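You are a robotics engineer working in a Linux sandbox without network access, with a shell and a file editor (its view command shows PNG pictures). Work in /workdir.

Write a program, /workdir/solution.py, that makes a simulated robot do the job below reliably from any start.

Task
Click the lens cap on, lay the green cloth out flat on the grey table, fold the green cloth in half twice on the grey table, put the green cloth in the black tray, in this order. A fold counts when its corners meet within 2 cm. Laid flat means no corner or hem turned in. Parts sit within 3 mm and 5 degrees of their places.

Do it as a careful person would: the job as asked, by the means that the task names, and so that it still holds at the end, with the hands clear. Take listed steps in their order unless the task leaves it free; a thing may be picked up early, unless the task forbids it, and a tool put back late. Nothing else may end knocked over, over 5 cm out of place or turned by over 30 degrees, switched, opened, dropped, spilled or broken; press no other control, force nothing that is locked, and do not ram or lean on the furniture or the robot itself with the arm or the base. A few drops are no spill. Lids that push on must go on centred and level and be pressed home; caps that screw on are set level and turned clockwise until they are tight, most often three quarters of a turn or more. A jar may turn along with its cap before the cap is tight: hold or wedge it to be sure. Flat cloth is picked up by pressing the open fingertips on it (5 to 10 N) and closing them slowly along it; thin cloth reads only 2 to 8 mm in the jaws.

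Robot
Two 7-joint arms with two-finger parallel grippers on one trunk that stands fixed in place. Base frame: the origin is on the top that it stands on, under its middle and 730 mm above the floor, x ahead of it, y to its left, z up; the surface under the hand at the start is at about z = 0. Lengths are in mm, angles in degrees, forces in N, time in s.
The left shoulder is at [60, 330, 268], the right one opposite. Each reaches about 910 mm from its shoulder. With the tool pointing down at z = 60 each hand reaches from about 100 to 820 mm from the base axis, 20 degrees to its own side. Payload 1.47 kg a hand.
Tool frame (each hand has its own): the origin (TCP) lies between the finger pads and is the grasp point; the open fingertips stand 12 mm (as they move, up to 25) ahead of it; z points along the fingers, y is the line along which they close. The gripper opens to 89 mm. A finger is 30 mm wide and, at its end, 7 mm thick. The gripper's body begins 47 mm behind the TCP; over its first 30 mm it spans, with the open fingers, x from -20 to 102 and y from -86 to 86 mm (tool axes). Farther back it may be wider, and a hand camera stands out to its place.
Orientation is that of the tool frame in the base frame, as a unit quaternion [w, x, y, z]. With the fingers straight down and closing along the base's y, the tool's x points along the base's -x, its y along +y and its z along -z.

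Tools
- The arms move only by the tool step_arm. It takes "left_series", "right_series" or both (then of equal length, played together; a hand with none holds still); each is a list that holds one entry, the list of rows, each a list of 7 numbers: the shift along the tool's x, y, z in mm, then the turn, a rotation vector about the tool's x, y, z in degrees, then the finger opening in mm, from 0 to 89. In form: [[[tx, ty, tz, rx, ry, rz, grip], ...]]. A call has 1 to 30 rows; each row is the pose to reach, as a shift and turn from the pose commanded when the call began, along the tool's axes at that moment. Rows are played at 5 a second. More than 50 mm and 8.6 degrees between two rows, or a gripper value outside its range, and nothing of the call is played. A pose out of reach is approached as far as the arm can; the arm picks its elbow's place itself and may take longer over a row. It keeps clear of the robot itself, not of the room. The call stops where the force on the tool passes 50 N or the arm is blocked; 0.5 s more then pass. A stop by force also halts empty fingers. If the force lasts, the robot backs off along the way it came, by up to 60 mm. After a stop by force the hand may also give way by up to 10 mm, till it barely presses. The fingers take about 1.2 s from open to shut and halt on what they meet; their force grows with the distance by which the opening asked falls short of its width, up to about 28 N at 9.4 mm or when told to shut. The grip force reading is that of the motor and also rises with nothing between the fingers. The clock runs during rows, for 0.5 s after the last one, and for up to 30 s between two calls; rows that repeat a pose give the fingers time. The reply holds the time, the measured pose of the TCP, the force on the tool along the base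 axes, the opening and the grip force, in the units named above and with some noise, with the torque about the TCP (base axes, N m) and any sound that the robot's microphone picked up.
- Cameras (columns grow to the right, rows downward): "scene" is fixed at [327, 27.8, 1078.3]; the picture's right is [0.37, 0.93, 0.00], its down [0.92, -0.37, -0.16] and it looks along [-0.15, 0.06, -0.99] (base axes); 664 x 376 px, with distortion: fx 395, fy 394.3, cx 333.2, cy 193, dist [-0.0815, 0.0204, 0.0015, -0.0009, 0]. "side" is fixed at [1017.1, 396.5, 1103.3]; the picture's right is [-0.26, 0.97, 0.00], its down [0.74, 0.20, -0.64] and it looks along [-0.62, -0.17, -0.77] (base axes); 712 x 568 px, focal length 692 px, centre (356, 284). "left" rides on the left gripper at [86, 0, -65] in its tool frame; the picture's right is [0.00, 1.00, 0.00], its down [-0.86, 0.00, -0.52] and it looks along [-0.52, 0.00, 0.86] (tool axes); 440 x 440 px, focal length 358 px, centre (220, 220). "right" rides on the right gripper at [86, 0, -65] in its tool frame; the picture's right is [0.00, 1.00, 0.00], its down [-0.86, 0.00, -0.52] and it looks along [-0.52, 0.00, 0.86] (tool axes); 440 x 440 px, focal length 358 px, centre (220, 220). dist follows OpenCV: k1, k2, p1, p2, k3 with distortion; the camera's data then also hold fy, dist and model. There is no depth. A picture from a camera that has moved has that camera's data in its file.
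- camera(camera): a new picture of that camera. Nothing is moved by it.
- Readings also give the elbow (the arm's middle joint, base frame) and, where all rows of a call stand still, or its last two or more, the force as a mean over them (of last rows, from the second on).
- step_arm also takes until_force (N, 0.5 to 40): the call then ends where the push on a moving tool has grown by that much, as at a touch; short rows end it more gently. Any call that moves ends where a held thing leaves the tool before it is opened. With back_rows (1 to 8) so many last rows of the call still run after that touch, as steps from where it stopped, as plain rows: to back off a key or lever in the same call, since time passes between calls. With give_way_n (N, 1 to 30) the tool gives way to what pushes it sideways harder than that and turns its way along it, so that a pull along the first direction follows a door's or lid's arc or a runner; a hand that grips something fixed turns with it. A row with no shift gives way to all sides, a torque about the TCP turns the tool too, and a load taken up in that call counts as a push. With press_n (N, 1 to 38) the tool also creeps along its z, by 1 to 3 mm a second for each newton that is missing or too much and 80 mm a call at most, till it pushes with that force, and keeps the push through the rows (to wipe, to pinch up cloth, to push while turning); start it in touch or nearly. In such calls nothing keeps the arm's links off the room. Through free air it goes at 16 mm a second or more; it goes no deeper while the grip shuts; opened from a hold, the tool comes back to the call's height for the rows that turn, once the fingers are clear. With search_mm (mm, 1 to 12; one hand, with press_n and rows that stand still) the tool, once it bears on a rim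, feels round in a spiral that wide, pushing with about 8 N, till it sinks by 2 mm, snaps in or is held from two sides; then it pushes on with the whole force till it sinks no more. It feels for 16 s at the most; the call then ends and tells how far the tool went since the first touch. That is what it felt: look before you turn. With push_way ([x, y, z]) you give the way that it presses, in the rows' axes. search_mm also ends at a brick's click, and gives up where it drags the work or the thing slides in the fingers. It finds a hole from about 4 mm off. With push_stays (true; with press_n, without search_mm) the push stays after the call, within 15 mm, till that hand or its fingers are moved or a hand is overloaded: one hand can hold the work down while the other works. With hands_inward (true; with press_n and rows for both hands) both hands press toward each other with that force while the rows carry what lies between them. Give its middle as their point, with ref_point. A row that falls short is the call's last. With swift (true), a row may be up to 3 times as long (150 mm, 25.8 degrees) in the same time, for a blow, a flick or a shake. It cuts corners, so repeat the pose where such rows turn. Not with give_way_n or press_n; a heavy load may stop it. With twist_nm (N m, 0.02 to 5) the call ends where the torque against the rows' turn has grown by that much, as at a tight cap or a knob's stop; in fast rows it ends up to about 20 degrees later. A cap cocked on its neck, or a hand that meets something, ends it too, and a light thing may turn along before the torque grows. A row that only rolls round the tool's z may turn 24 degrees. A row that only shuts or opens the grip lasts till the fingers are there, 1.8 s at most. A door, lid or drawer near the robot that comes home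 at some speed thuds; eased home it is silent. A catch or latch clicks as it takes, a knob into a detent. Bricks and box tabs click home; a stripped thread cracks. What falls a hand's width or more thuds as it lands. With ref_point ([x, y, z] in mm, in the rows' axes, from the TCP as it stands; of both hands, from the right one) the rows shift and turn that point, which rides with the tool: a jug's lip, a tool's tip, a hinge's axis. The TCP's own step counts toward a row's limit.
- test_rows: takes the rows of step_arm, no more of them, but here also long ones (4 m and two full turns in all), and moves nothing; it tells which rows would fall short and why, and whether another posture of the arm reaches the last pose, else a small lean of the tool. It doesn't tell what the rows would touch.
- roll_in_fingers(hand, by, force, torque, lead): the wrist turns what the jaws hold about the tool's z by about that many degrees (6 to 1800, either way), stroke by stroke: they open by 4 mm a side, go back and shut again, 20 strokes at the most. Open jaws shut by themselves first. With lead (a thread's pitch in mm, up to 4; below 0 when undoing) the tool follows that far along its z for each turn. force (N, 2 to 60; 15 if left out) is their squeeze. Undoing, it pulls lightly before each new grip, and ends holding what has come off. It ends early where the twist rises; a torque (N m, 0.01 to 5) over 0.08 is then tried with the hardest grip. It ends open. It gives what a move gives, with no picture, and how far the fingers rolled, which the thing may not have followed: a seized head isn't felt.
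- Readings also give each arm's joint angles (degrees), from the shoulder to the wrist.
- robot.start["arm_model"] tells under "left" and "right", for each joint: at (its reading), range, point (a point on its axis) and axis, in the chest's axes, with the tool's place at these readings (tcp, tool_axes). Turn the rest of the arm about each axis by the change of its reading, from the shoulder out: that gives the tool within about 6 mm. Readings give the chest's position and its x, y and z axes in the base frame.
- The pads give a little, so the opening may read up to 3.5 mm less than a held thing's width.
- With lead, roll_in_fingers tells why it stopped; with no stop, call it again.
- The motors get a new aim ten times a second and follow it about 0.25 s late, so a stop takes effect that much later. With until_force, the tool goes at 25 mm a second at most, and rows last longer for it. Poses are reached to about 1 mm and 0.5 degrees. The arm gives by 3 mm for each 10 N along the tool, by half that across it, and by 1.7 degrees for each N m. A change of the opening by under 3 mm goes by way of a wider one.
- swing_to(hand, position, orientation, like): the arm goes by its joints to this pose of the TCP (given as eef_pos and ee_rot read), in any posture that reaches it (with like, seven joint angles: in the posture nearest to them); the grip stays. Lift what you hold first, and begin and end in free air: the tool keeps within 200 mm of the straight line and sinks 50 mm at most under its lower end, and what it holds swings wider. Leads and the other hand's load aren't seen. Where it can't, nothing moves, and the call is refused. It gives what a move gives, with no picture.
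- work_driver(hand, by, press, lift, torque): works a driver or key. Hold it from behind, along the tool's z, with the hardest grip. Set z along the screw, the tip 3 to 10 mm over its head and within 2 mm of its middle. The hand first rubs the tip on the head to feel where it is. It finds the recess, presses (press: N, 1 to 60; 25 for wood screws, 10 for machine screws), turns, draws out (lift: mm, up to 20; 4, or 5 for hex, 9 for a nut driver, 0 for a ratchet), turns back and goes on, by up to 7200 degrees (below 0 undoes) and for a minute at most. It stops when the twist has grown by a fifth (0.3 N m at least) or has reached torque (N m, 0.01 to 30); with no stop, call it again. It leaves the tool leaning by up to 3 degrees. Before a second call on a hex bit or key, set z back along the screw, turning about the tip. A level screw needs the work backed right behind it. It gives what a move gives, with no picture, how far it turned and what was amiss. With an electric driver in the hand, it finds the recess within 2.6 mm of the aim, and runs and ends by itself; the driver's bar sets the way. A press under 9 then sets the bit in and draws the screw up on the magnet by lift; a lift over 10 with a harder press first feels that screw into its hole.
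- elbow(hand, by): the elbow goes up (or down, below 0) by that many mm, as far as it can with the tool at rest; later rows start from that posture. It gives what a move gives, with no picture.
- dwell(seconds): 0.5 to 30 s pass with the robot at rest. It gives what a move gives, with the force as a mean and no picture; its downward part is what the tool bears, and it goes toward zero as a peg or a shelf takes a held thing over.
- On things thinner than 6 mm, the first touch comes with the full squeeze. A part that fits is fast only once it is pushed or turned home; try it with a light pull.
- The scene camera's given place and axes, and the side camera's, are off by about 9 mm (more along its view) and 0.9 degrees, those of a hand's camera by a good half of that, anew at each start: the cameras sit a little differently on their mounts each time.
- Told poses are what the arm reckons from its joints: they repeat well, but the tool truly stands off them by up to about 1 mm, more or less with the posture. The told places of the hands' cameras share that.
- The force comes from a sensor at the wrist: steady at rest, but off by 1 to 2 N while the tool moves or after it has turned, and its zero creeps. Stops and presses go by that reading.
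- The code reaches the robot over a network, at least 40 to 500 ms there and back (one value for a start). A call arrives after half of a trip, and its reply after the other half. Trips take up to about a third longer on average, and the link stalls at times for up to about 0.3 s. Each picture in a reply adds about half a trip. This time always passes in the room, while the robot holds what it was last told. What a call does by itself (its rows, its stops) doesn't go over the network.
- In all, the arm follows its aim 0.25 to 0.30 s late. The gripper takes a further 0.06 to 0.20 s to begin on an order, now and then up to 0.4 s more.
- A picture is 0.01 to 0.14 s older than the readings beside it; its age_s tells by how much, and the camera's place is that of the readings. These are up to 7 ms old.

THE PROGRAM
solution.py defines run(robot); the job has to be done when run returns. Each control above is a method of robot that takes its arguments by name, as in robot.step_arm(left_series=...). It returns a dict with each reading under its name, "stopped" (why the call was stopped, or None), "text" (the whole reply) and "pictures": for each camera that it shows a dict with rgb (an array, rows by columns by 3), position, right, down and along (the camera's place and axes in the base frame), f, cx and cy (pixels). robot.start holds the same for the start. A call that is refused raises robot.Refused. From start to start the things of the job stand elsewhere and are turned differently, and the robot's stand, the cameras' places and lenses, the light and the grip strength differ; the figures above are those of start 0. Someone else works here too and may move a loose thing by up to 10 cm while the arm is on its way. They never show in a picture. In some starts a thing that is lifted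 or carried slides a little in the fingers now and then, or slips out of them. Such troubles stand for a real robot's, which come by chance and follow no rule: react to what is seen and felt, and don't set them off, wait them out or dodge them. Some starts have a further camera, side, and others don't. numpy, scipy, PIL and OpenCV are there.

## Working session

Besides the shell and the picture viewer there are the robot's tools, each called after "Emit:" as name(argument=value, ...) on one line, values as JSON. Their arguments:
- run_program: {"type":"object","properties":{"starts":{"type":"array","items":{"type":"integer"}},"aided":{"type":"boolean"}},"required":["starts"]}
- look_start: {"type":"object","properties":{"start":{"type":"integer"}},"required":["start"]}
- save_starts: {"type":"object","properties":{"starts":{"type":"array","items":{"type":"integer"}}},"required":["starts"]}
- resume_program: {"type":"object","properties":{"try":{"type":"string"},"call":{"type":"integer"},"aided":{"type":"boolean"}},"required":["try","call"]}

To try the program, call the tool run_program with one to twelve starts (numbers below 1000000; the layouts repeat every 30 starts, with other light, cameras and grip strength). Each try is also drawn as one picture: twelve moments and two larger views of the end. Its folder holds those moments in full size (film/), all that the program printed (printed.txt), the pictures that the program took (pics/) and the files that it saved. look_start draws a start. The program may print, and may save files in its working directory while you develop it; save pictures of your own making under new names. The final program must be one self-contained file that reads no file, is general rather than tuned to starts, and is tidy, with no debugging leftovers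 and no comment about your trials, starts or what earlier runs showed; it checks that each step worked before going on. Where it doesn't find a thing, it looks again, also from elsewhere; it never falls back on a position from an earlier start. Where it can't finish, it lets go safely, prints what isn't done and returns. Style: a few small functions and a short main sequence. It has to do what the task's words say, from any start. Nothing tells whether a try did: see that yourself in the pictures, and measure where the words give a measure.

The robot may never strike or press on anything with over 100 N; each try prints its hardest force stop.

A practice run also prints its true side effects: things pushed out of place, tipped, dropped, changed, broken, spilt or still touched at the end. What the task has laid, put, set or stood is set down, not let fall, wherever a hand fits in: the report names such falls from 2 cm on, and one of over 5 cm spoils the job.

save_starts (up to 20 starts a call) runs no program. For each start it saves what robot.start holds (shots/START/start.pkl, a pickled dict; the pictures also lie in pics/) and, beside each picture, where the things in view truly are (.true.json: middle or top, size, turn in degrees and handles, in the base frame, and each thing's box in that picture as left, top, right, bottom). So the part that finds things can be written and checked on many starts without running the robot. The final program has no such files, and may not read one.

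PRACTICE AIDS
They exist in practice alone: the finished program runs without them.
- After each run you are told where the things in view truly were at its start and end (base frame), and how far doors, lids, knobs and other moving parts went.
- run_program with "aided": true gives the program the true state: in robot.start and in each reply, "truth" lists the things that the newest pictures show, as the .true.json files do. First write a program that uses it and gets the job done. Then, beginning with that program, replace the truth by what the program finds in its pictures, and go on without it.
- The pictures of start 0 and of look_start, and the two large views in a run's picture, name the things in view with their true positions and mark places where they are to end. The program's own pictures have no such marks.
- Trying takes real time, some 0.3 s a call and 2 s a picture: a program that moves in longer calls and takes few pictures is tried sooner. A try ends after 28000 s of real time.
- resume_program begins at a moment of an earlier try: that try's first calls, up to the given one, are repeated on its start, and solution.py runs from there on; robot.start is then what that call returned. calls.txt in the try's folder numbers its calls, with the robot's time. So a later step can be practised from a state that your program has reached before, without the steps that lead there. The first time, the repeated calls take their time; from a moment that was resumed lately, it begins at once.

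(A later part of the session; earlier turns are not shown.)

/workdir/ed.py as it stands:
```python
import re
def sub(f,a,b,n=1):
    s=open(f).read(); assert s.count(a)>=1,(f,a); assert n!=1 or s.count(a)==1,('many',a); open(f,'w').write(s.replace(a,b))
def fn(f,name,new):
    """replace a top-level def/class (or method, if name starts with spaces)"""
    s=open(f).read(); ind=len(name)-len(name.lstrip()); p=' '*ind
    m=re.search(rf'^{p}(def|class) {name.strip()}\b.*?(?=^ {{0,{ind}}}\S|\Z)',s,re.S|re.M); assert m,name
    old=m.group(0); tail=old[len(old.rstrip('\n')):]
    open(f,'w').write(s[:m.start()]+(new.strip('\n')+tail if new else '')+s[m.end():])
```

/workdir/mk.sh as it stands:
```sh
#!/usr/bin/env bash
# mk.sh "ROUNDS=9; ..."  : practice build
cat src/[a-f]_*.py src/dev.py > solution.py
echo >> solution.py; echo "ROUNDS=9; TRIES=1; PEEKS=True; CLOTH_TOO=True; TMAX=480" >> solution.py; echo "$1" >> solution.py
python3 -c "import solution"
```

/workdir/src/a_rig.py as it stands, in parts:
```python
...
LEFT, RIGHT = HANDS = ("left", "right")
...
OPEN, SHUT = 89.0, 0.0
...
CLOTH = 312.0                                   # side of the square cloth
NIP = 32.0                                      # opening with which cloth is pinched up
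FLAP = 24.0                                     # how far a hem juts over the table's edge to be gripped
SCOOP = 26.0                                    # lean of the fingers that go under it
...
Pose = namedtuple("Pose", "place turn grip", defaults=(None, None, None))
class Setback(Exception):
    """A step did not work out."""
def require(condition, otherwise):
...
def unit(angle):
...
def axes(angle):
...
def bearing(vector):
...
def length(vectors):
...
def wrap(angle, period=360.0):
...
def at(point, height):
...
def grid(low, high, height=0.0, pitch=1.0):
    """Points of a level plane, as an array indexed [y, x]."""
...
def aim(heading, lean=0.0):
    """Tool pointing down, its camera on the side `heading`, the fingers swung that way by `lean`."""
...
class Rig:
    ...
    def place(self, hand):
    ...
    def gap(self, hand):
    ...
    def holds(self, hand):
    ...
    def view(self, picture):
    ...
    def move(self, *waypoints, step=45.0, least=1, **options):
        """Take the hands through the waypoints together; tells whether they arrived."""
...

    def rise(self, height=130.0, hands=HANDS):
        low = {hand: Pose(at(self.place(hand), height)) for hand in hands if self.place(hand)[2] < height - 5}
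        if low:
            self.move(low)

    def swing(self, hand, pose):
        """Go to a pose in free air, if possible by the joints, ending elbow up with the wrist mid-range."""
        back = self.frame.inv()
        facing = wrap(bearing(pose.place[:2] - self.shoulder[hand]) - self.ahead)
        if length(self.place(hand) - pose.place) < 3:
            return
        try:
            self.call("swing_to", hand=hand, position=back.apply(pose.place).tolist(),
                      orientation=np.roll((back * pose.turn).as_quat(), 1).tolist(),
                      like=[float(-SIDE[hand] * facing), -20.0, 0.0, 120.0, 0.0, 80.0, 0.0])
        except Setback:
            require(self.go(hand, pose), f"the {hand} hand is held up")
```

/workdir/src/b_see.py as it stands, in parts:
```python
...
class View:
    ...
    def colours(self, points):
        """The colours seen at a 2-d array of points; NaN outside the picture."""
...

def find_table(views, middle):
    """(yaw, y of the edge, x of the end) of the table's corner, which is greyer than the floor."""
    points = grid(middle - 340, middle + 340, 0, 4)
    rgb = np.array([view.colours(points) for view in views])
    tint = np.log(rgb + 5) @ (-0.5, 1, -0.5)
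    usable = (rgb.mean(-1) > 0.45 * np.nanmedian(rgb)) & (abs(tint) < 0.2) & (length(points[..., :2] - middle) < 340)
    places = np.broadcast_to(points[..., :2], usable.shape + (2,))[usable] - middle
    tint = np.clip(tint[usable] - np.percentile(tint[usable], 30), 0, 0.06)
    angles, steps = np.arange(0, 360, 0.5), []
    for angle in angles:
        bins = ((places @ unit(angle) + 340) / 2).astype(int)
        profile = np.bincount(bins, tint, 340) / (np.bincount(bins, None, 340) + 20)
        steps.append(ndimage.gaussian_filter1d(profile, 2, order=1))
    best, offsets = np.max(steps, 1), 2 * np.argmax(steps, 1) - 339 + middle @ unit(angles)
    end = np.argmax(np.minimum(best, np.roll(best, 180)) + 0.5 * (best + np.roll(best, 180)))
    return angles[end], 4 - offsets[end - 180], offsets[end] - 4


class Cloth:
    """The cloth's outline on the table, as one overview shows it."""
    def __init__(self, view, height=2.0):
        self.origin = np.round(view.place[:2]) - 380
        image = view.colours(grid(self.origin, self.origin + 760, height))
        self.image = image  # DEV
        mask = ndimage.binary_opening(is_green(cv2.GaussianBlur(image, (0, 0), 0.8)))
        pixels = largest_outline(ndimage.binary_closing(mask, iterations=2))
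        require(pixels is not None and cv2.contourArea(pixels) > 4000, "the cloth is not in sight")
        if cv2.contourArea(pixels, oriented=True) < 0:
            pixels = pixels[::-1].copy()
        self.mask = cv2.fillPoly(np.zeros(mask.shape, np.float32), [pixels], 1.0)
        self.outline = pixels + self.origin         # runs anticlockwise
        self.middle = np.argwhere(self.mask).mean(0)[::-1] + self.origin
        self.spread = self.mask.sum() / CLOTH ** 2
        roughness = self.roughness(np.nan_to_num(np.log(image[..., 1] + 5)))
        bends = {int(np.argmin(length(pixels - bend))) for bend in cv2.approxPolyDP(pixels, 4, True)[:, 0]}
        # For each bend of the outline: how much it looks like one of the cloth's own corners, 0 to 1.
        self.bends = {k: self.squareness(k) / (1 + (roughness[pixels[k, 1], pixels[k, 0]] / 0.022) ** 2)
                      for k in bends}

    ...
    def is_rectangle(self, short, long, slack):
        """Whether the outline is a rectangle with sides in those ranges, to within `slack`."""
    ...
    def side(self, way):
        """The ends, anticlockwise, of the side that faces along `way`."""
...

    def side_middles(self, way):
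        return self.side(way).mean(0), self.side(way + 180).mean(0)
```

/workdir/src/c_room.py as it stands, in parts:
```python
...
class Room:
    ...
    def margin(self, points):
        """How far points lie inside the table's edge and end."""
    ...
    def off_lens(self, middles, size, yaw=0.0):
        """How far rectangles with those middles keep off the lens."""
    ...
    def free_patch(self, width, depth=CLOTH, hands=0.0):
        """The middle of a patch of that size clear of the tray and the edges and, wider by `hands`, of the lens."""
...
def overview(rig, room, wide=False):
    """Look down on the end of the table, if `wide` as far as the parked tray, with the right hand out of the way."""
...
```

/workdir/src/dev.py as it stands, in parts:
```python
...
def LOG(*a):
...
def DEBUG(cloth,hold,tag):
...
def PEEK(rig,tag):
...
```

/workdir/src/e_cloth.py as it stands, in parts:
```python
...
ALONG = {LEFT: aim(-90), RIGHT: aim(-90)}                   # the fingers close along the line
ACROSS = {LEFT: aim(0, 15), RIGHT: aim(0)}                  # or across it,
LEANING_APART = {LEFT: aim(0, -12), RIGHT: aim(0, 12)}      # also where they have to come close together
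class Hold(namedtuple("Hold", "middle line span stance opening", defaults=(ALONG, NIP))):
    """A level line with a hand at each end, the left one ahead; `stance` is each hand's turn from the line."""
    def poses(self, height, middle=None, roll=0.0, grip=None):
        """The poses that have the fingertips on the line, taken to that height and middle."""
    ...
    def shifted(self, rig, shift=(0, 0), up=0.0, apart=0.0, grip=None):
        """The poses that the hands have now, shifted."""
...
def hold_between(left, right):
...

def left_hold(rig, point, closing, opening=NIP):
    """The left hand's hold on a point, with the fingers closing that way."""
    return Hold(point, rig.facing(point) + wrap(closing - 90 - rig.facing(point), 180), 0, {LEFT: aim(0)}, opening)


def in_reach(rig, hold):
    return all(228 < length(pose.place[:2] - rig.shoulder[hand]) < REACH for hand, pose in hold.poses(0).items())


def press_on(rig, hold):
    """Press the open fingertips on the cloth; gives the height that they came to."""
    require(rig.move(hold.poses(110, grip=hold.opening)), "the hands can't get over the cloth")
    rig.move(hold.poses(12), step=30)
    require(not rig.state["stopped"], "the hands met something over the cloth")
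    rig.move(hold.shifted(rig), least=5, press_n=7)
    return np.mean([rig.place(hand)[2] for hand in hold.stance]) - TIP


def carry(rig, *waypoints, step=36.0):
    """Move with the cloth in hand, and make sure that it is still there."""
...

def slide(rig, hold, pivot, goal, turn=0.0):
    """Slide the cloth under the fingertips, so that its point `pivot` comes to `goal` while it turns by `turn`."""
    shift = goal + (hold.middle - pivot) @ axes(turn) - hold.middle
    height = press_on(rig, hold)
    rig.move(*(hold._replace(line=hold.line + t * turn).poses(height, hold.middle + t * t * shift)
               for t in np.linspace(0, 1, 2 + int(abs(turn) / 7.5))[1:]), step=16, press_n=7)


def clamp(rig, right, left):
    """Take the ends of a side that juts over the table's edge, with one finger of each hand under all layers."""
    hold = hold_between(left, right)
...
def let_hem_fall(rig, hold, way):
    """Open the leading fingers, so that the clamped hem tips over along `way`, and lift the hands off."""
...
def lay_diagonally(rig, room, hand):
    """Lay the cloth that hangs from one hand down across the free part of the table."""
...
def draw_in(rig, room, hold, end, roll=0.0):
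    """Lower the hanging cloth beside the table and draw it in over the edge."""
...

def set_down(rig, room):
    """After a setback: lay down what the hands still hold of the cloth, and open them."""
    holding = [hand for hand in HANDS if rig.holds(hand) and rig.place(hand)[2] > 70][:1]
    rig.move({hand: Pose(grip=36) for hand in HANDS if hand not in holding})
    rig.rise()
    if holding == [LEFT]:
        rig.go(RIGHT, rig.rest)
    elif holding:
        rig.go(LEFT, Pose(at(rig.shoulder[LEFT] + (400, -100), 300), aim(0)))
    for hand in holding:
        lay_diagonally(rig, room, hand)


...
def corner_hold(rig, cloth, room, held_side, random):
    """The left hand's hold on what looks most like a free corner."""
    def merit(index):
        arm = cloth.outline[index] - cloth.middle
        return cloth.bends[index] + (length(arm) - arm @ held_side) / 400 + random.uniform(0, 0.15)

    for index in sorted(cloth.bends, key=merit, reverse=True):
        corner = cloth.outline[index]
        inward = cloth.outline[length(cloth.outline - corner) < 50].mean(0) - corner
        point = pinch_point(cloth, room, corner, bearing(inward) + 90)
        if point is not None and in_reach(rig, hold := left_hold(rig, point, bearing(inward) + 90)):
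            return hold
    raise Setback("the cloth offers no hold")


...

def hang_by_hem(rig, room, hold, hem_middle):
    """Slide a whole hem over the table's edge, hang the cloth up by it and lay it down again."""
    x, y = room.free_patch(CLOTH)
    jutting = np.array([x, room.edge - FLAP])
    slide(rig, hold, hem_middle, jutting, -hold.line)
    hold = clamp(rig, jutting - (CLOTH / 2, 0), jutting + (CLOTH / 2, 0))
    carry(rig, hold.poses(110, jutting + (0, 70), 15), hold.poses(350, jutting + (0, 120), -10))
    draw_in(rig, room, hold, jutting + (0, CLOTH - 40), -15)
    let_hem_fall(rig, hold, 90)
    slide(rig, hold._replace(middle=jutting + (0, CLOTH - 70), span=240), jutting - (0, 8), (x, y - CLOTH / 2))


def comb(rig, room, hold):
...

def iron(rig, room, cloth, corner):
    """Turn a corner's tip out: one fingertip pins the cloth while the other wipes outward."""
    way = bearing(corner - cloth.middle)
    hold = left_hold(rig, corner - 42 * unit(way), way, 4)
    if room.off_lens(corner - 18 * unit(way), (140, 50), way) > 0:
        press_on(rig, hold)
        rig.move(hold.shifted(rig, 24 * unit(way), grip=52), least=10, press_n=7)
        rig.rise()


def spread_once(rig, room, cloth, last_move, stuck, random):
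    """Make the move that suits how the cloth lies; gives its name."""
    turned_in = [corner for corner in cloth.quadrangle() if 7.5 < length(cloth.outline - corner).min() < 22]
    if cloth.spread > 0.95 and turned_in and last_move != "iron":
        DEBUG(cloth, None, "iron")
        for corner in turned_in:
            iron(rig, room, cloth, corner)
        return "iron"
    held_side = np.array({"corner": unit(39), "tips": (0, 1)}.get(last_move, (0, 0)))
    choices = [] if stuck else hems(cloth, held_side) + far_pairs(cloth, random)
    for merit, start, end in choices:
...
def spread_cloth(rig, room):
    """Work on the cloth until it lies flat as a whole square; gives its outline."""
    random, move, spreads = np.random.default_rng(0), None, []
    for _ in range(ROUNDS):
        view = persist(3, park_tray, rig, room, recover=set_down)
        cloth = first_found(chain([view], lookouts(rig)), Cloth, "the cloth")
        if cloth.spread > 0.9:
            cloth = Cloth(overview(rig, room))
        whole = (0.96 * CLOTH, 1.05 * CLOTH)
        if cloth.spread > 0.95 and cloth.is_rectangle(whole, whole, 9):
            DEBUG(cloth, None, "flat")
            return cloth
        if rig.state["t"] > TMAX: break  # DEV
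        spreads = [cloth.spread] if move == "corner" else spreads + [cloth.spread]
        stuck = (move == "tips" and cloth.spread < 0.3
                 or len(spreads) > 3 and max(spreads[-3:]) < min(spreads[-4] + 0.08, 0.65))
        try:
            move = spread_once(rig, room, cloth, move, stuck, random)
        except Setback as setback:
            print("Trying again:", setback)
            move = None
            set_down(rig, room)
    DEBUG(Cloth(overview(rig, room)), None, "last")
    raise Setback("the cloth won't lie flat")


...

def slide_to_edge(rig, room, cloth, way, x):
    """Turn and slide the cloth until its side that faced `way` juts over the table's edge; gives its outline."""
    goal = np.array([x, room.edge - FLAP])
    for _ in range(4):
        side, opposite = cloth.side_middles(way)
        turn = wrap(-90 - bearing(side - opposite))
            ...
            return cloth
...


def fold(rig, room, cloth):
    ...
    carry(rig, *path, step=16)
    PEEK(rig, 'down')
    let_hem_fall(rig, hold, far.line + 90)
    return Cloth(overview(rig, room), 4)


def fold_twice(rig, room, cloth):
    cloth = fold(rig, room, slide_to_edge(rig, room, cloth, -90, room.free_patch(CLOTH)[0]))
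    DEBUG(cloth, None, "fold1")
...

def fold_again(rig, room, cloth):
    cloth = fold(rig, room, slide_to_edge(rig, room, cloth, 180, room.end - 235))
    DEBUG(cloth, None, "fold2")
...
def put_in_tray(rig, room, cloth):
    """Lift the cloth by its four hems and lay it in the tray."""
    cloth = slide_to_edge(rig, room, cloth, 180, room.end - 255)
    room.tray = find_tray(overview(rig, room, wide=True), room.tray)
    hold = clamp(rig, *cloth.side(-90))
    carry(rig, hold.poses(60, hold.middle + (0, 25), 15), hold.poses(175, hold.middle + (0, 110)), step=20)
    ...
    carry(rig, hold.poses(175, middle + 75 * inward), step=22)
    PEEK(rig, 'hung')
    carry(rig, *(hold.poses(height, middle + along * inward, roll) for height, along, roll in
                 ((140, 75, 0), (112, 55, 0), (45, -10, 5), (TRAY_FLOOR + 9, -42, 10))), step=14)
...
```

```bash
cd /workdir && python3 - <<'E'
from ed import *
fn('src/b_see.py','find_table','''
def find_table(views, middle):
    """(yaw, y of the edge, x of the end) of the table's corner, which is greyer than the floor."""
    points = grid(middle - 340, middle + 340, 0, 3)
    points[..., :2] += np.random.default_rng(0).uniform(0, 3, points[..., :2].shape)
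    rgb = np.array([view.colours(points) for view in views])
    tint = np.log(rgb + 5) @ (-0.5, 1, -0.5)
    usable = (rgb.mean(-1) > 0.45 * np.nanmedian(rgb)) & (abs(tint) < 0.2) & (length(points[..., :2] - middle) < 339)
    places = np.broadcast_to(points[..., :2], usable.shape + (2,))[usable] - middle
    tint = np.clip(tint[usable] - np.percentile(tint[usable], 30), 0, 0.06)
    angles, steps = np.arange(0, 360, 0.25), []
    for angle in angles:
        bins = (places @ unit(angle) + 340).astype(int)
        profile = np.bincount(bins, tint, 680) / (np.bincount(bins, None, 680) + 18)
        steps.append(ndimage.gaussian_filter1d(profile, 3, order=1))
    best, offsets = np.max(steps, 1), np.argmax(steps, 1) - 339.5 + middle @ unit(angles)
    end = np.argmax(np.minimum(best, np.roll(best, 360)) + 0.5 * (best + np.roll(best, 360)))
    return angles[end], 4 - offsets[end - 360], offsets[end] - 5
''')
sub('src/b_see.py','''        self.origin = np.round(view.place[:2]) - 380
''','''        self.origin, self.height = np.round(view.place[:2]) - 380, height
''')
fn('src/b_see.py','    side_middles','''
    def frame(self, way):
        """The middle of the side opposite the one that faces along `way`, and axes that point at that one."""
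        origin = self.side(way + 180).mean(0)
        return origin, axes(bearing(self.side(way).mean(0) - origin))
''')
fn('src/a_rig.py','    facing','''
    def facing(self, point, hand=LEFT):
        return self.ahead + wrap(bearing(point[:2] - self.shoulder[hand]) - self.ahead)
''')
sub('src/a_rig.py','facing = wrap(bearing(pose.place[:2] - self.shoulder[hand]) - self.ahead)','facing = self.facing(pose.place, hand) - self.ahead')
fn('src/a_rig.py','    rise','''
    def rise(self, height=130.0, hands=HANDS):
        for _ in range(3):
            if low := {hand: Pose(at(self.place(hand), height)) for hand in hands if self.place(hand)[2] < height - 8}:
                self.move(low)
''')
sub('src/a_rig.py','FLAP = 24.0 ','FLAP = 22.0 ')
f='src/e_cloth.py'
fn(f,'left_hold','''
def single_hold(rig, hand, point, closing, opening=NIP):
    """One hand's hold on a point, with the fingers closing that way."""
    facing = rig.facing(point, hand)
    return Hold(point, facing + wrap(closing - 90 - facing, 180), 0, {hand: aim(0)}, opening)
''')
sub(f,'hold := left_hold(rig, point,','hold := single_hold(rig, LEFT, point,')
sub(f,'all(228 <','all(255 <')
fn(f,'iron','''
def iron(rig, room, cloth, corner):
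    """Turn a corner's tip out: one fingertip pins the cloth while the other wipes outward."""
    way = bearing(corner - cloth.middle)
    hold = single_hold(rig, LEFT if length(corner - rig.shoulder[LEFT]) > 280 else RIGHT, corner - 42 * unit(way), way, 4)
    if room.off_lens(corner - 18 * unit(way), (140, 50), way) > 0 and in_reach(rig, hold):
        make_way(rig, *hold.stance)
        press_on(rig, hold)
        rig.move(hold.shifted(rig, 24 * unit(way), grip=52), least=10, press_n=7)
        rig.rise()
''')
fn(f,'set_down','''
def set_down(rig, room):
    """After a setback: lay down what the hands still hold of the cloth, and open them."""
    holding = [hand for hand in HANDS if rig.holds(hand) and rig.place(hand)[2] > 70][:1]
    rig.move({hand: Pose(grip=36) for hand in HANDS if hand not in holding})
    rig.rise()
    for hand in holding:
        make_way(rig, hand)
        lay_diagonally(rig, room, hand)
''')
sub(f,'def press_on(','''def make_way(rig, hand):
    """Take the other hand out of the way."""
    if hand == LEFT:
        rig.swing(RIGHT, rig.rest)
    else:
        rig.swing(LEFT, Pose(at(rig.shoulder[LEFT] + (400, -100), 300), aim(0)))


def press_on(''')
fn(f,'slide','''
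def slide(rig, hold, pivot, goal, turn=0.0):
    """Slide the cloth under the fingertips, so that its point `pivot` comes to `goal` while it turns by `turn`."""
    shift = goal + (hold.middle - pivot) @ axes(turn) - hold.middle
    shift *= 1 + 1.5 / max(length(shift), 3)        # the arms give a little
    turn += np.clip(turn, -4, 4) if hold.span == 0 else 0
    height = press_on(rig, hold)
    rig.move(*(hold._replace(line=hold.line + t * turn).poses(height, hold.middle + t * t * shift)
               for t in np.linspace(0, 1, 2 + int(abs(turn) / 7.5))[1:]), step=16, press_n=7)
''')
fn(f,'clamp','''
def clamp(rig, room, x, width):
    """Take the ends of a side that juts over the table's edge, with one finger of each hand under all layers."""
    hold = Hold(np.array([x, room.edge]), 0, max(width - 16, 125), ACROSS if width > 220 else LEANING_APART)

    def lower_finger_at(inward, height, opening):
        inward, height = (inward, height) + (opening / 2, -12.5 * (opening / OPEN) ** 3) @ axes(SCOOP)
        return hold.poses(height, hold.middle + (0, inward), SCOOP, opening)

    rig.rise()
    rig.move(hold.poses(110, hold.middle, 10, 76), lower_finger_at(-45, 25, 76))
    require(rig.move(lower_finger_at(-19, -26, 76), step=25), "the fingers don't get under the hem")
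    rig.move(lower_finger_at(-10, -5, 76), lower_finger_at(-1, 5, 60), lower_finger_at(-1, 5, SHUT), least=4)
    PEEK(rig, 'clamped')
    LOG('gaps', rig.gap(LEFT), rig.gap(RIGHT), 'Fy', *(rig.frame.apply(rig.state[h + '_wrist_force'])[1].round() for h in HANDS))
    return hold
''')
fn(f,'hang_by_hem','''
def hang_by_hem(rig, room, hold, hem_middle):
    """Slide a whole hem over the table's edge, hang the cloth up by it and lay it down again."""
    x, y = room.free_patch(CLOTH)
    jutting = np.array([x, room.edge - FLAP])
    slide(rig, hold, hem_middle, jutting, -hold.line)
    hold = clamp(rig, room, x, CLOTH)
    carry(rig, hold.poses(110, jutting + (0, 70), 15), hold.poses(350, jutting + (0, 120), -10))
    draw_in(rig, room, hold, jutting + (0, CLOTH - 40), -6)
    let_hem_fall(rig, hold, 90)
    slide(rig, hold._replace(middle=jutting + (0, CLOTH - 70), span=240), jutting - (0, 16), (x, y - CLOTH / 2))
''')
fn(f,'slide_to_edge','''
def line_up(rig, room, cloth, way, goal):
    """Turn and slide the cloth until its side that faced `way` lies along the table's edge, its middle at `goal`.

    Gives the cloth's outline and that side's ends, which are reckoned from the rest, as a jutting hem droops.
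    """
    origin, frame = cloth.frame(way)
    ends = (cloth.side(way) - origin) @ frame.T
    for tolerance in (3, 3.5, 4, 5, 6):
        hem, turn = origin + ends @ frame, wrap(-bearing((ends[1] - ends[0]) @ frame))
        LOG('edge', (hem - goal).round(1).tolist(), round(turn, 1))
        if abs(hem[:, 1] - goal[1]).max() < tolerance and abs(hem[:, 0].mean() - goal[0]) < 15:
            return cloth, hem
        if cloth.spread > 0.75:
            leading = 0.82 if goal[1] < hem[:, 1].mean() else 0.18
            hold = Hold(origin + leading * (hem.mean(0) - origin), -turn, 220)
        elif cloth.spread > 0.37:
            hold = Hold((origin + hem.mean(0)) / 2, 90 - turn, 210)
        else:
            hold = Hold((origin + hem.mean(0)) / 2 + 20 * unit(-135 - turn), 45 - turn, 0, {LEFT: ALONG[LEFT]}, 80)
        slide(rig, hold, hem.mean(0), goal, turn)
        cloth = Cloth(overview(rig, room), cloth.height)
        origin, frame = cloth.frame(-90)
        DEBUG(cloth, None, "fold-edge")
    raise Setback("the cloth won't come to the table's edge")
''')
fn(f,'fold','''
def fold(rig, room, cloth, way, x):
    """Bring the side that faces `way` over the table's edge at `x`, and lay it on the opposite one."""
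    cloth, hem = line_up(rig, room, cloth, way, (x, room.edge - FLAP))
    near, far = hold_between(*hem[::-1]), hold_between(*cloth.side(90))
    hold = clamp(rig, room, near.middle[0], near.span)
    stroke = far.middle - (0, room.edge - near.middle[1] + 2) - hold.middle
    LOG('fold', far.middle.round(1), round(far.line, 1), round(near.line, 1), round(far.span), round(near.span), stroke.round(1))
    carry(rig, *(hold._replace(line=t * (far.line + near.line)).poses(height, hold.middle + t * stroke, roll)
                 for t, height, roll in ((0.1, 40, SCOOP), (0.33, 95, 15), (0.52, 102, 7), (0.82, 48, -3), (1, 12, -8))),
          step=16)
    PEEK(rig, 'down')
    let_hem_fall(rig, hold, 90)
    return Cloth(overview(rig, room), 2 * cloth.height + 1)
''')
sub(f,'fold(rig, room, slide_to_edge(rig, room, cloth, -90, room.free_patch(CLOTH)[0]))','fold(rig, room, cloth, -90, room.free_patch(CLOTH)[0])')
sub(f,'fold(rig, room, slide_to_edge(rig, room, cloth, 180, room.end - 235))','fold(rig, room, cloth, 180, room.end - 235)')
sub(f,'''    cloth = slide_to_edge(rig, room, cloth, 180, room.end - 255)
''','''    cloth, hem = line_up(rig, room, cloth, 180, (room.end - 255, room.edge - FLAP - 6))
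''')
sub(f,'hold = clamp(rig, *cloth.side(-90))','hold = clamp(rig, room, hem[:, 0].mean(), length(hem[1] - hem[0]))')
sub(f,"    PEEK(rig, 'hung')\n","    PEEK(rig, 'hung'); LOG('gaps', rig.gap(LEFT), rig.gap(RIGHT))\n")
sub(f,"    PEEK(rig, 'down')\n","    PEEK(rig, 'down'); LOG('gaps', rig.gap(LEFT), rig.gap(RIGHT))\n")
sub(f,'''        if cloth.spread > 0.95 and cloth.is_rectangle(whole, whole, 9):
            DEBUG(cloth, None, "flat")
            return cloth
''','''        if cloth.spread > 0.95 and cloth.is_rectangle(whole, whole, 9) and room.margin(cloth.outline).min() > -6:
            DEBUG(cloth, None, "flat")
            return cloth
''')
sub(f,'''    turned_in = [corner for''','''    if cloth.spread > 0.93 and room.margin(cloth.outline).min() <= -6 and last_move != "slide":
        DEBUG(cloth, None, "slide")
        far = hold_between(*cloth.side(90))
        slide(rig, far._replace(middle=far.middle - 55 * unit(far.line + 90), span=220), far.middle,
              room.free_patch(CLOTH) + (0, CLOTH / 2), -far.line)
        return "slide"
    turned_in = [corner for''')
E
grep -n "side_middles\|left_hold\|slide_to_edge" src/*.py; bash mk.sh "ROUNDS=14; TMAX=420; TRIES=1; PEEKS=True"
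```

```text
(no output)
```

Emit:
run_program(starts=[30,31,32,33,34,35,36,37,38,39,40,41], aided=true)

```text
start 30: the program ran to its end; ended at 345 s after 176 calls; force stops 0; side effects: cloth tray was pushed out of place; picture: runs/026_start30/film.png
truly, at the start (base frame, mm): camera lens middle [180.0, 265.0, 30.0], turned -104.0 degrees; lens cap middle [254.0, 322.0, 8.0], turned -72.0 degrees; green cloth middle [444.0, 239.0, 26.0], its own corners [[374.0, 211.0, 5.0], [444.0, 258.0, 5.0], [586.0, 252.0, 34.0], [368.0, 276.0, 5.0]], 26% lying open; grey table top [-7.0, 35.0, 0.0], turned 45.0 degrees; cloth tray top [439.0, 202.0, 4.0], turned 44.0 degrees; black tray middle [439.0, 202.0, 15.0], turned 44.0 degrees
truly, at the end (base frame, mm): camera lens middle [181.0, 265.0, 30.0], turned -104.0 degrees; lens cap middle [181.0, 265.0, 60.0], turned -112.0 degrees; green cloth middle [428.0, 238.0, 4.0], its own corners [[494.0, 435.0, 3.0], [247.0, 242.0, 3.0], [271.0, 210.0, 22.0], [570.0, 143.0, 1.0]], 65% lying open; cloth tray top [250.0, -79.0, 4.0], turned 45.0 degrees; black tray middle [250.0, -79.0, 15.0], turned 45.0 degrees

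start 31: the program ran to its end; ended at 461 s after 238 calls; force stops 0; side effects: none; picture: runs/026_start31/film.png
truly, at the start (base frame, mm): camera lens middle [204.0, 321.0, 30.0], turned 68.0 degrees; lens cap middle [205.0, 513.0, 8.0], turned -152.0 degrees; green cloth middle [443.0, 241.0, 24.0], its own corners [[376.0, 219.0, 5.0], [454.0, 250.0, 5.0], [584.0, 273.0, 1.0], [360.0, 304.0, 5.0]], 27% lying open; grey table top [-7.0, 35.0, 0.0], turned 45.0 degrees; cloth tray top [409.0, 209.0, 4.0], turned 40.0 degrees; black tray middle [409.0, 209.0, 15.0], turned 40.0 degrees
truly, at the end (base frame, mm): camera lens middle [204.0, 321.0, 30.0], turned 68.0 degrees; lens cap middle [204.0, 321.0, 60.0], turned 150.0 degrees; green cloth middle [428.0, 226.0, 11.0], its own corners [[416.0, 128.0, 18.0], [414.0, 135.0, 7.0], [419.0, 126.0, 5.0], [430.0, 132.0, 10.0]], 25% lying open; grey table top [-7.0, 35.0, 0.0], turned 45.0 degrees; cloth tray top [405.0, 208.0, 4.0], turned 40.0 degrees

start 32: the program ran to its end; ended at 209 s after 116 calls; force stops 0; side effects: cloth tray was pushed out of place; picture: runs/026_start32/film.png
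truly, at the start (base frame, mm): camera lens middle [137.0, 234.0, 30.0], turned 94.0 degrees; lens cap middle [374.0, 422.0, 8.0], turned -143.0 degrees; green cloth middle [446.0, 238.0, 25.0], its own corners [[374.0, 218.0, 5.0], [443.0, 260.0, 5.0], [595.0, 261.0, 5.0], [385.0, 235.0, 5.0]], 25% lying open; grey table top [-7.0, 35.0, 0.0], turned 45.0 degrees; cloth tray top [472.0, 227.0, 4.0], turned 45.0 degrees; black tray middle [472.0, 227.0, 15.0], turned 45.0 degrees
truly, at the end (base frame, mm): camera lens middle [137.0, 234.0, 30.0], turned 94.0 degrees; lens cap middle [137.0, 234.0, 60.0], turned 150.0 degrees; green cloth middle [388.0, 190.0, 12.0], its own corners [[345.0, 30.0, 25.0], [437.0, 132.0, 1.0], [387.0, 394.0, 1.0], [440.0, 166.0, 1.0]], 33% lying open; grey table top [-7.0, 35.0, 0.0], turned 45.0 degrees; cloth tray top [249.0, -77.0, 4.0], turned 44.0 degrees; black tray middle [249.0, -77.0, 15.0], turned 44.0 degrees

start 33: the program ran to its end; ended at 581 s after 285 calls; force stops 0; side effects: none; picture: runs/026_start33/film.png
truly, at the start (base frame, mm): camera lens middle [186.0, 83.0, 30.0], turned -47.0 degrees; lens cap middle [314.0, 503.0, 8.0], turned -145.0 degrees; green cloth middle [449.0, 235.0, 25.0], its own corners [[372.0, 208.0, 5.0], [446.0, 255.0, 5.0], [590.0, 257.0, 29.0], [398.0, 262.0, 5.0]], 22% lying open; grey table top [-7.0, 35.0, 0.0], turned 45.0 degrees; cloth tray top [438.0, 199.0, 4.0], turned 44.0 degrees; black tray middle [438.0, 199.0, 15.0], turned 44.0 degrees
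truly, at the end (base frame, mm): camera lens middle [186.0, 83.0, 30.0], turned -47.0 degrees; lens cap middle [186.0, 83.0, 60.0], turned 117.0 degrees; green cloth middle [466.0, 219.0, 9.0], its own corners [[442.0, 117.0, 8.0], [460.0, 132.0, 7.0], [450.0, 112.0, 14.0], [467.0, 119.0, 14.0]], 26% lying open; grey table top [-7.0, 35.0, 0.0], turned 45.0 degrees; cloth tray top [433.0, 200.0, 4.0], turned 44.0 degrees

start 34: the program ran to its end; ended at 429 s after 184 calls; force stops 0; side effects: cloth tray was pushed out of place; picture: runs/026_start34/film.png
truly, at the start (base frame, mm): camera lens middle [246.0, 433.0, 30.0], turned 69.0 degrees; lens cap middle [189.0, 297.0, 8.0], turned 32.0 degrees; green cloth middle [453.0, 234.0, 29.0], its own corners [[377.0, 220.0, 5.0], [459.0, 240.0, 5.0], [585.0, 263.0, 1.0], [407.0, 258.0, 23.0]], 19% lying open; grey table top [-7.0, 35.0, 0.0], turned 45.0 degrees; cloth tray top [370.0, 137.0, 4.0], turned 52.0 degrees; black tray middle [370.0, 137.0, 15.0], turned 52.0 degrees
truly, at the end (base frame, mm): camera lens middle [246.0, 433.0, 30.0], turned 70.0 degrees; lens cap middle [245.0, 433.0, 61.0], turned 58.0 degrees; green cloth middle [430.0, 233.0, 3.0], its own corners [[275.0, 199.0, 36.0], [456.0, 391.0, 7.0], [647.0, 250.0, 1.0], [449.0, 38.0, 1.0]], 81% lying open; grey table top [-7.0, 35.0, 0.0], turned 45.0 degrees; cloth tray top [253.0, -80.0, 4.0], turned 45.0 degrees; black tray middle [253.0, -80.0, 15.0], turned 45.0 degrees

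start 35: the program ran to its end; ended at 450 s after 201 calls; force stops 0; side effects: cloth tray was pushed out of place; picture: runs/026_start35/film.png
truly, at the start (base frame, mm): camera lens middle [199.0, 173.0, 30.0], turned 38.0 degrees; lens cap middle [167.0, 408.0, 8.0], turned -7.0 degrees; green cloth middle [444.0, 237.0, 26.0], its own corners [[377.0, 217.0, 5.0], [452.0, 251.0, 5.0], [597.0, 280.0, 37.0], [368.0, 246.0, 5.0]], 26% lying open; grey table top [-7.0, 35.0, 0.0], turned 45.0 degrees; cloth tray top [437.0, 221.0, 4.0], turned 51.0 degrees; black tray middle [437.0, 221.0, 15.0], turned 51.0 degrees
truly, at the end (base frame, mm): camera lens middle [199.0, 174.0, 30.0], turned 39.0 degrees; lens cap middle [199.0, 174.0, 60.0], turned -102.0 degrees; green cloth middle [420.0, 286.0, 10.0], its own corners [[506.0, 398.0, 6.0], [313.0, 216.0, 6.0], [528.0, 123.0, 4.0], [452.0, 322.0, 1.0]], 43% lying open; grey table top [-7.0, 35.0, 0.0], turned 45.0 degrees; cloth tray top [237.0, -97.0, 4.0], turned 48.0 degrees; black tray middle [237.0, -97.0, 15.0], turned 48.0 degrees

start 36: the program ran to its end; ended at 487 s after 231 calls; force stops 0; side effects: none; picture: runs/026_start36/film.png
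truly, at the start (base frame, mm): camera lens middle [110.0, 231.0, 30.0], turned -78.0 degrees; lens cap middle [231.0, 375.0, 8.0], turned 38.0 degrees; green cloth middle [444.0, 234.0, 26.0], its own corners [[376.0, 217.0, 5.0], [449.0, 249.0, 5.0], [574.0, 266.0, 1.0], [383.0, 269.0, 5.0]], 21% lying open; grey table top [-7.0, 35.0, 0.0], turned 45.0 degrees; cloth tray top [415.0, 177.0, 4.0], turned 42.0 degrees; black tray middle [415.0, 177.0, 15.0], turned 42.0 degrees
truly, at the end (base frame, mm): camera lens middle [110.0, 232.0, 30.0], turned -78.0 degrees; lens cap middle [110.0, 232.0, 60.0], turned -38.0 degrees; green cloth middle [441.0, 200.0, 9.0], its own corners [[429.0, 104.0, 5.0], [427.0, 97.0, 22.0], [446.0, 100.0, 23.0], [416.0, 104.0, 15.0]], 26% lying open; grey table top [-7.0, 35.0, 0.0], turned 45.0 degrees; cloth tray top [412.0, 177.0, 4.0], turned 42.0 degrees

start 37: the program ran to its end; ended at 594 s after 295 calls; force stops 0; side effects: none; picture: runs/026_start37/film.png
truly, at the start (base frame, mm): camera lens middle [171.0, 305.0, 30.0], turned -41.0 degrees; lens cap middle [273.0, 527.0, 8.0], turned 51.0 degrees; green cloth middle [458.0, 231.0, 25.0], its own corners [[367.0, 200.0, 5.0], [463.0, 249.0, 5.0], [588.0, 288.0, 1.0], [487.0, 166.0, 5.0]], 24% lying open; grey table top [-7.0, 35.0, 0.0], turned 45.0 degrees; cloth tray top [386.0, 167.0, 4.0], turned 42.0 degrees
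truly, at the end (base frame, mm): camera lens middle [169.0, 306.0, 30.0], turned -41.0 degrees; lens cap middle [169.0, 306.0, 60.0], turned -5.0 degrees; green cloth middle [411.0, 186.0, 12.0], its own corners [[406.0, 86.0, 5.0], [403.0, 86.0, 27.0], [395.0, 84.0, 23.0], [398.0, 90.0, 6.0]], 25% lying open; grey table top [-7.0, 35.0, 0.0], turned 45.0 degrees; cloth tray top [384.0, 170.0, 4.0], turned 43.0 degrees

start 38: the program ran to its end; ended at 437 s after 246 calls; force stops 0; side effects: cloth tray was pushed out of place; picture: runs/026_start38/film.png
truly, at the start (base frame, mm): camera lens middle [260.0, 356.0, 30.0], turned -161.0 degrees; lens cap middle [309.0, 464.0, 8.0], turned -56.0 degrees; green cloth middle [450.0, 233.0, 26.0], its own corners [[360.0, 198.0, 5.0], [459.0, 242.0, 5.0], [585.0, 254.0, 35.0], [388.0, 267.0, 5.0]], 22% lying open; grey table top [-7.0, 35.0, 0.0], turned 45.0 degrees; black tray middle [425.0, 212.0, 15.0], turned 33.0 degrees
truly, at the end (base frame, mm): camera lens middle [259.0, 356.0, 30.0], turned -161.0 degrees; lens cap middle [259.0, 356.0, 60.0], turned -80.0 degrees; green cloth middle [390.0, 234.0, 5.0], its own corners [[352.0, 26.0, 4.0], [258.0, 226.0, 6.0], [460.0, 398.0, 6.0], [522.0, 253.0, 1.0]], 72% lying open; grey table top [-7.0, 35.0, 0.0], turned 45.0 degrees; cloth tray top [249.0, -77.0, 4.0], turned 45.0 degrees; black tray middle [249.0, -77.0, 15.0], turned 45.0 degrees

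start 39: the program ran to its end; ended at 427 s after 209 calls; force stops 0; side effects: cloth tray was pushed out of place; picture: runs/026_start39/film.png
truly, at the start (base frame, mm): camera lens middle [154.0, 232.0, 30.0], turned -57.0 degrees; lens cap middle [249.0, 471.0, 8.0], turned -161.0 degrees; green cloth middle [450.0, 236.0, 26.0], its own corners [[372.0, 215.0, 5.0], [445.0, 259.0, 5.0], [589.0, 267.0, 14.0], [400.0, 263.0, 5.0]], 21% lying open; grey table top [-7.0, 35.0, 0.0], turned 45.0 degrees; cloth tray top [435.0, 194.0, 4.0], turned 51.0 degrees; black tray middle [435.0, 194.0, 15.0], turned 51.0 degrees
truly, at the end (base frame, mm): camera lens middle [154.0, 232.0, 30.0], turned -57.0 degrees; lens cap middle [154.0, 232.0, 60.0], turned 116.0 degrees; green cloth middle [454.0, 201.0, 9.0], its own corners [[499.0, 214.0, 2.0], [384.0, 41.0, 18.0], [480.0, 172.0, 1.0], [478.0, 409.0, 8.0]], 52% lying open; grey table top [-7.0, 35.0, 0.0], turned 45.0 degrees; cloth tray top [248.0, -83.0, 4.0], turned 45.0 degrees; black tray middle [248.0, -83.0, 15.0], turned 45.0 degrees

start 40: the program ran to its end; ended at 431 s after 194 calls; force stops 0; side effects: cloth tray was pushed out of place; picture: runs/026_start40/film.png
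truly, at the start (base frame, mm): camera lens middle [209.0, 336.0, 30.0], turned 54.0 degrees; lens cap middle [269.0, 408.0, 8.0], turned 105.0 degrees; green cloth middle [447.0, 239.0, 24.0], its own corners [[378.0, 220.0, 5.0], [447.0, 257.0, 5.0], [589.0, 248.0, 5.0], [379.0, 260.0, 5.0]], 26% lying open; grey table top [-7.0, 35.0, 0.0], turned 45.0 degrees; cloth tray top [474.0, 219.0, 4.0], turned 40.0 degrees; black tray middle [474.0, 219.0, 15.0], turned 40.0 degrees
truly, at the end (base frame, mm): camera lens middle [208.0, 336.0, 30.0], turned 54.0 degrees; lens cap middle [208.0, 336.0, 60.0], turned 86.0 degrees; green cloth middle [433.0, 227.0, 2.0], its own corners [[244.0, 189.0, 15.0], [467.0, 396.0, 3.0], [650.0, 253.0, 1.0], [443.0, 16.0, 6.0]], 86% lying open; grey table top [-7.0, 35.0, 0.0], turned 45.0 degrees; cloth tray top [250.0, -79.0, 4.0], turned 45.0 degrees; black tray middle [250.0, -79.0, 15.0], turned 45.0 degrees

start 41: the program ran to its end; ended at 472 s after 232 calls; force stops 0; side effects: none; picture: runs/026_start41/film.png
truly, at the start (base frame, mm): camera lens middle [366.0, 466.0, 30.0], turned 75.0 degrees; lens cap middle [228.0, 355.0, 8.0], turned 101.0 degrees; green cloth middle [441.0, 233.0, 25.0], its own corners [[374.0, 208.0, 5.0], [456.0, 243.0, 5.0], [573.0, 253.0, 1.0], [365.0, 273.0, 5.0]], 21% lying open; cloth tray top [421.0, 170.0, 4.0], turned 40.0 degrees; black tray middle [421.0, 170.0, 15.0], turned 40.0 degrees
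truly, at the end (base frame, mm): camera lens middle [367.0, 466.0, 30.0], turned 75.0 degrees; lens cap middle [367.0, 466.0, 60.0], turned 127.0 degrees; green cloth middle [443.0, 191.0, 11.0], its own corners [[434.0, 82.0, 5.0], [433.0, 77.0, 9.0], [433.0, 88.0, 16.0], [420.0, 107.0, 12.0]], 27% lying open; grey table top [-7.0, 35.0, 0.0], turned 45.0 degrees; cloth tray top [419.0, 171.0, 4.0], turned 40.0 degrees
```

```bash
cd /workdir; ls; ls -d tries/* | tail -15; wc -l src/*; cat mk.sh lf.sh
```

```text
dv.py
ed.py
ex
kin.py
lf.sh
lg.py
mc.py
md.py
md0.py
mg.py
mk.sh
mont.py
mp.py
mt.py
old
pics
pk.py
rs.sh
runs
shots
solution.py
src
st.py
start0
t1.py
t10.py
t11.py
t2.py
t3.py
t4.py
t5.py
t6.py
t7.py
t8.py
t9.py
tl.py
v
  209 src/a_rig.py
  232 src/b_see.py
  140 src/c_room.py
  147 src/d_cap.py
   67 src/dev.py
  386 src/e_cloth.py
   40 src/f_main.py
 1221 total
#!/usr/bin/env bash
# mk.sh "ROUNDS=9; ..."  : practice build
cat src/[a-f]_*.py src/dev.py > solution.py
echo >> solution.py; echo "ROUNDS=9; TRIES=1; PEEKS=True; CLOTH_TOO=True; TMAX=480" >> solution.py; echo "$1" >> solution.py
python3 -c "import solution"
sed -E 's/\[[0-9]+s t=/[t=/; s/ T \[[^]]*\]//; s/, /,/g' runs/$1_start$2/log.txt | cut -c1-${3:-170}ls: cannot access 'tries/*': No such file or directory
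```

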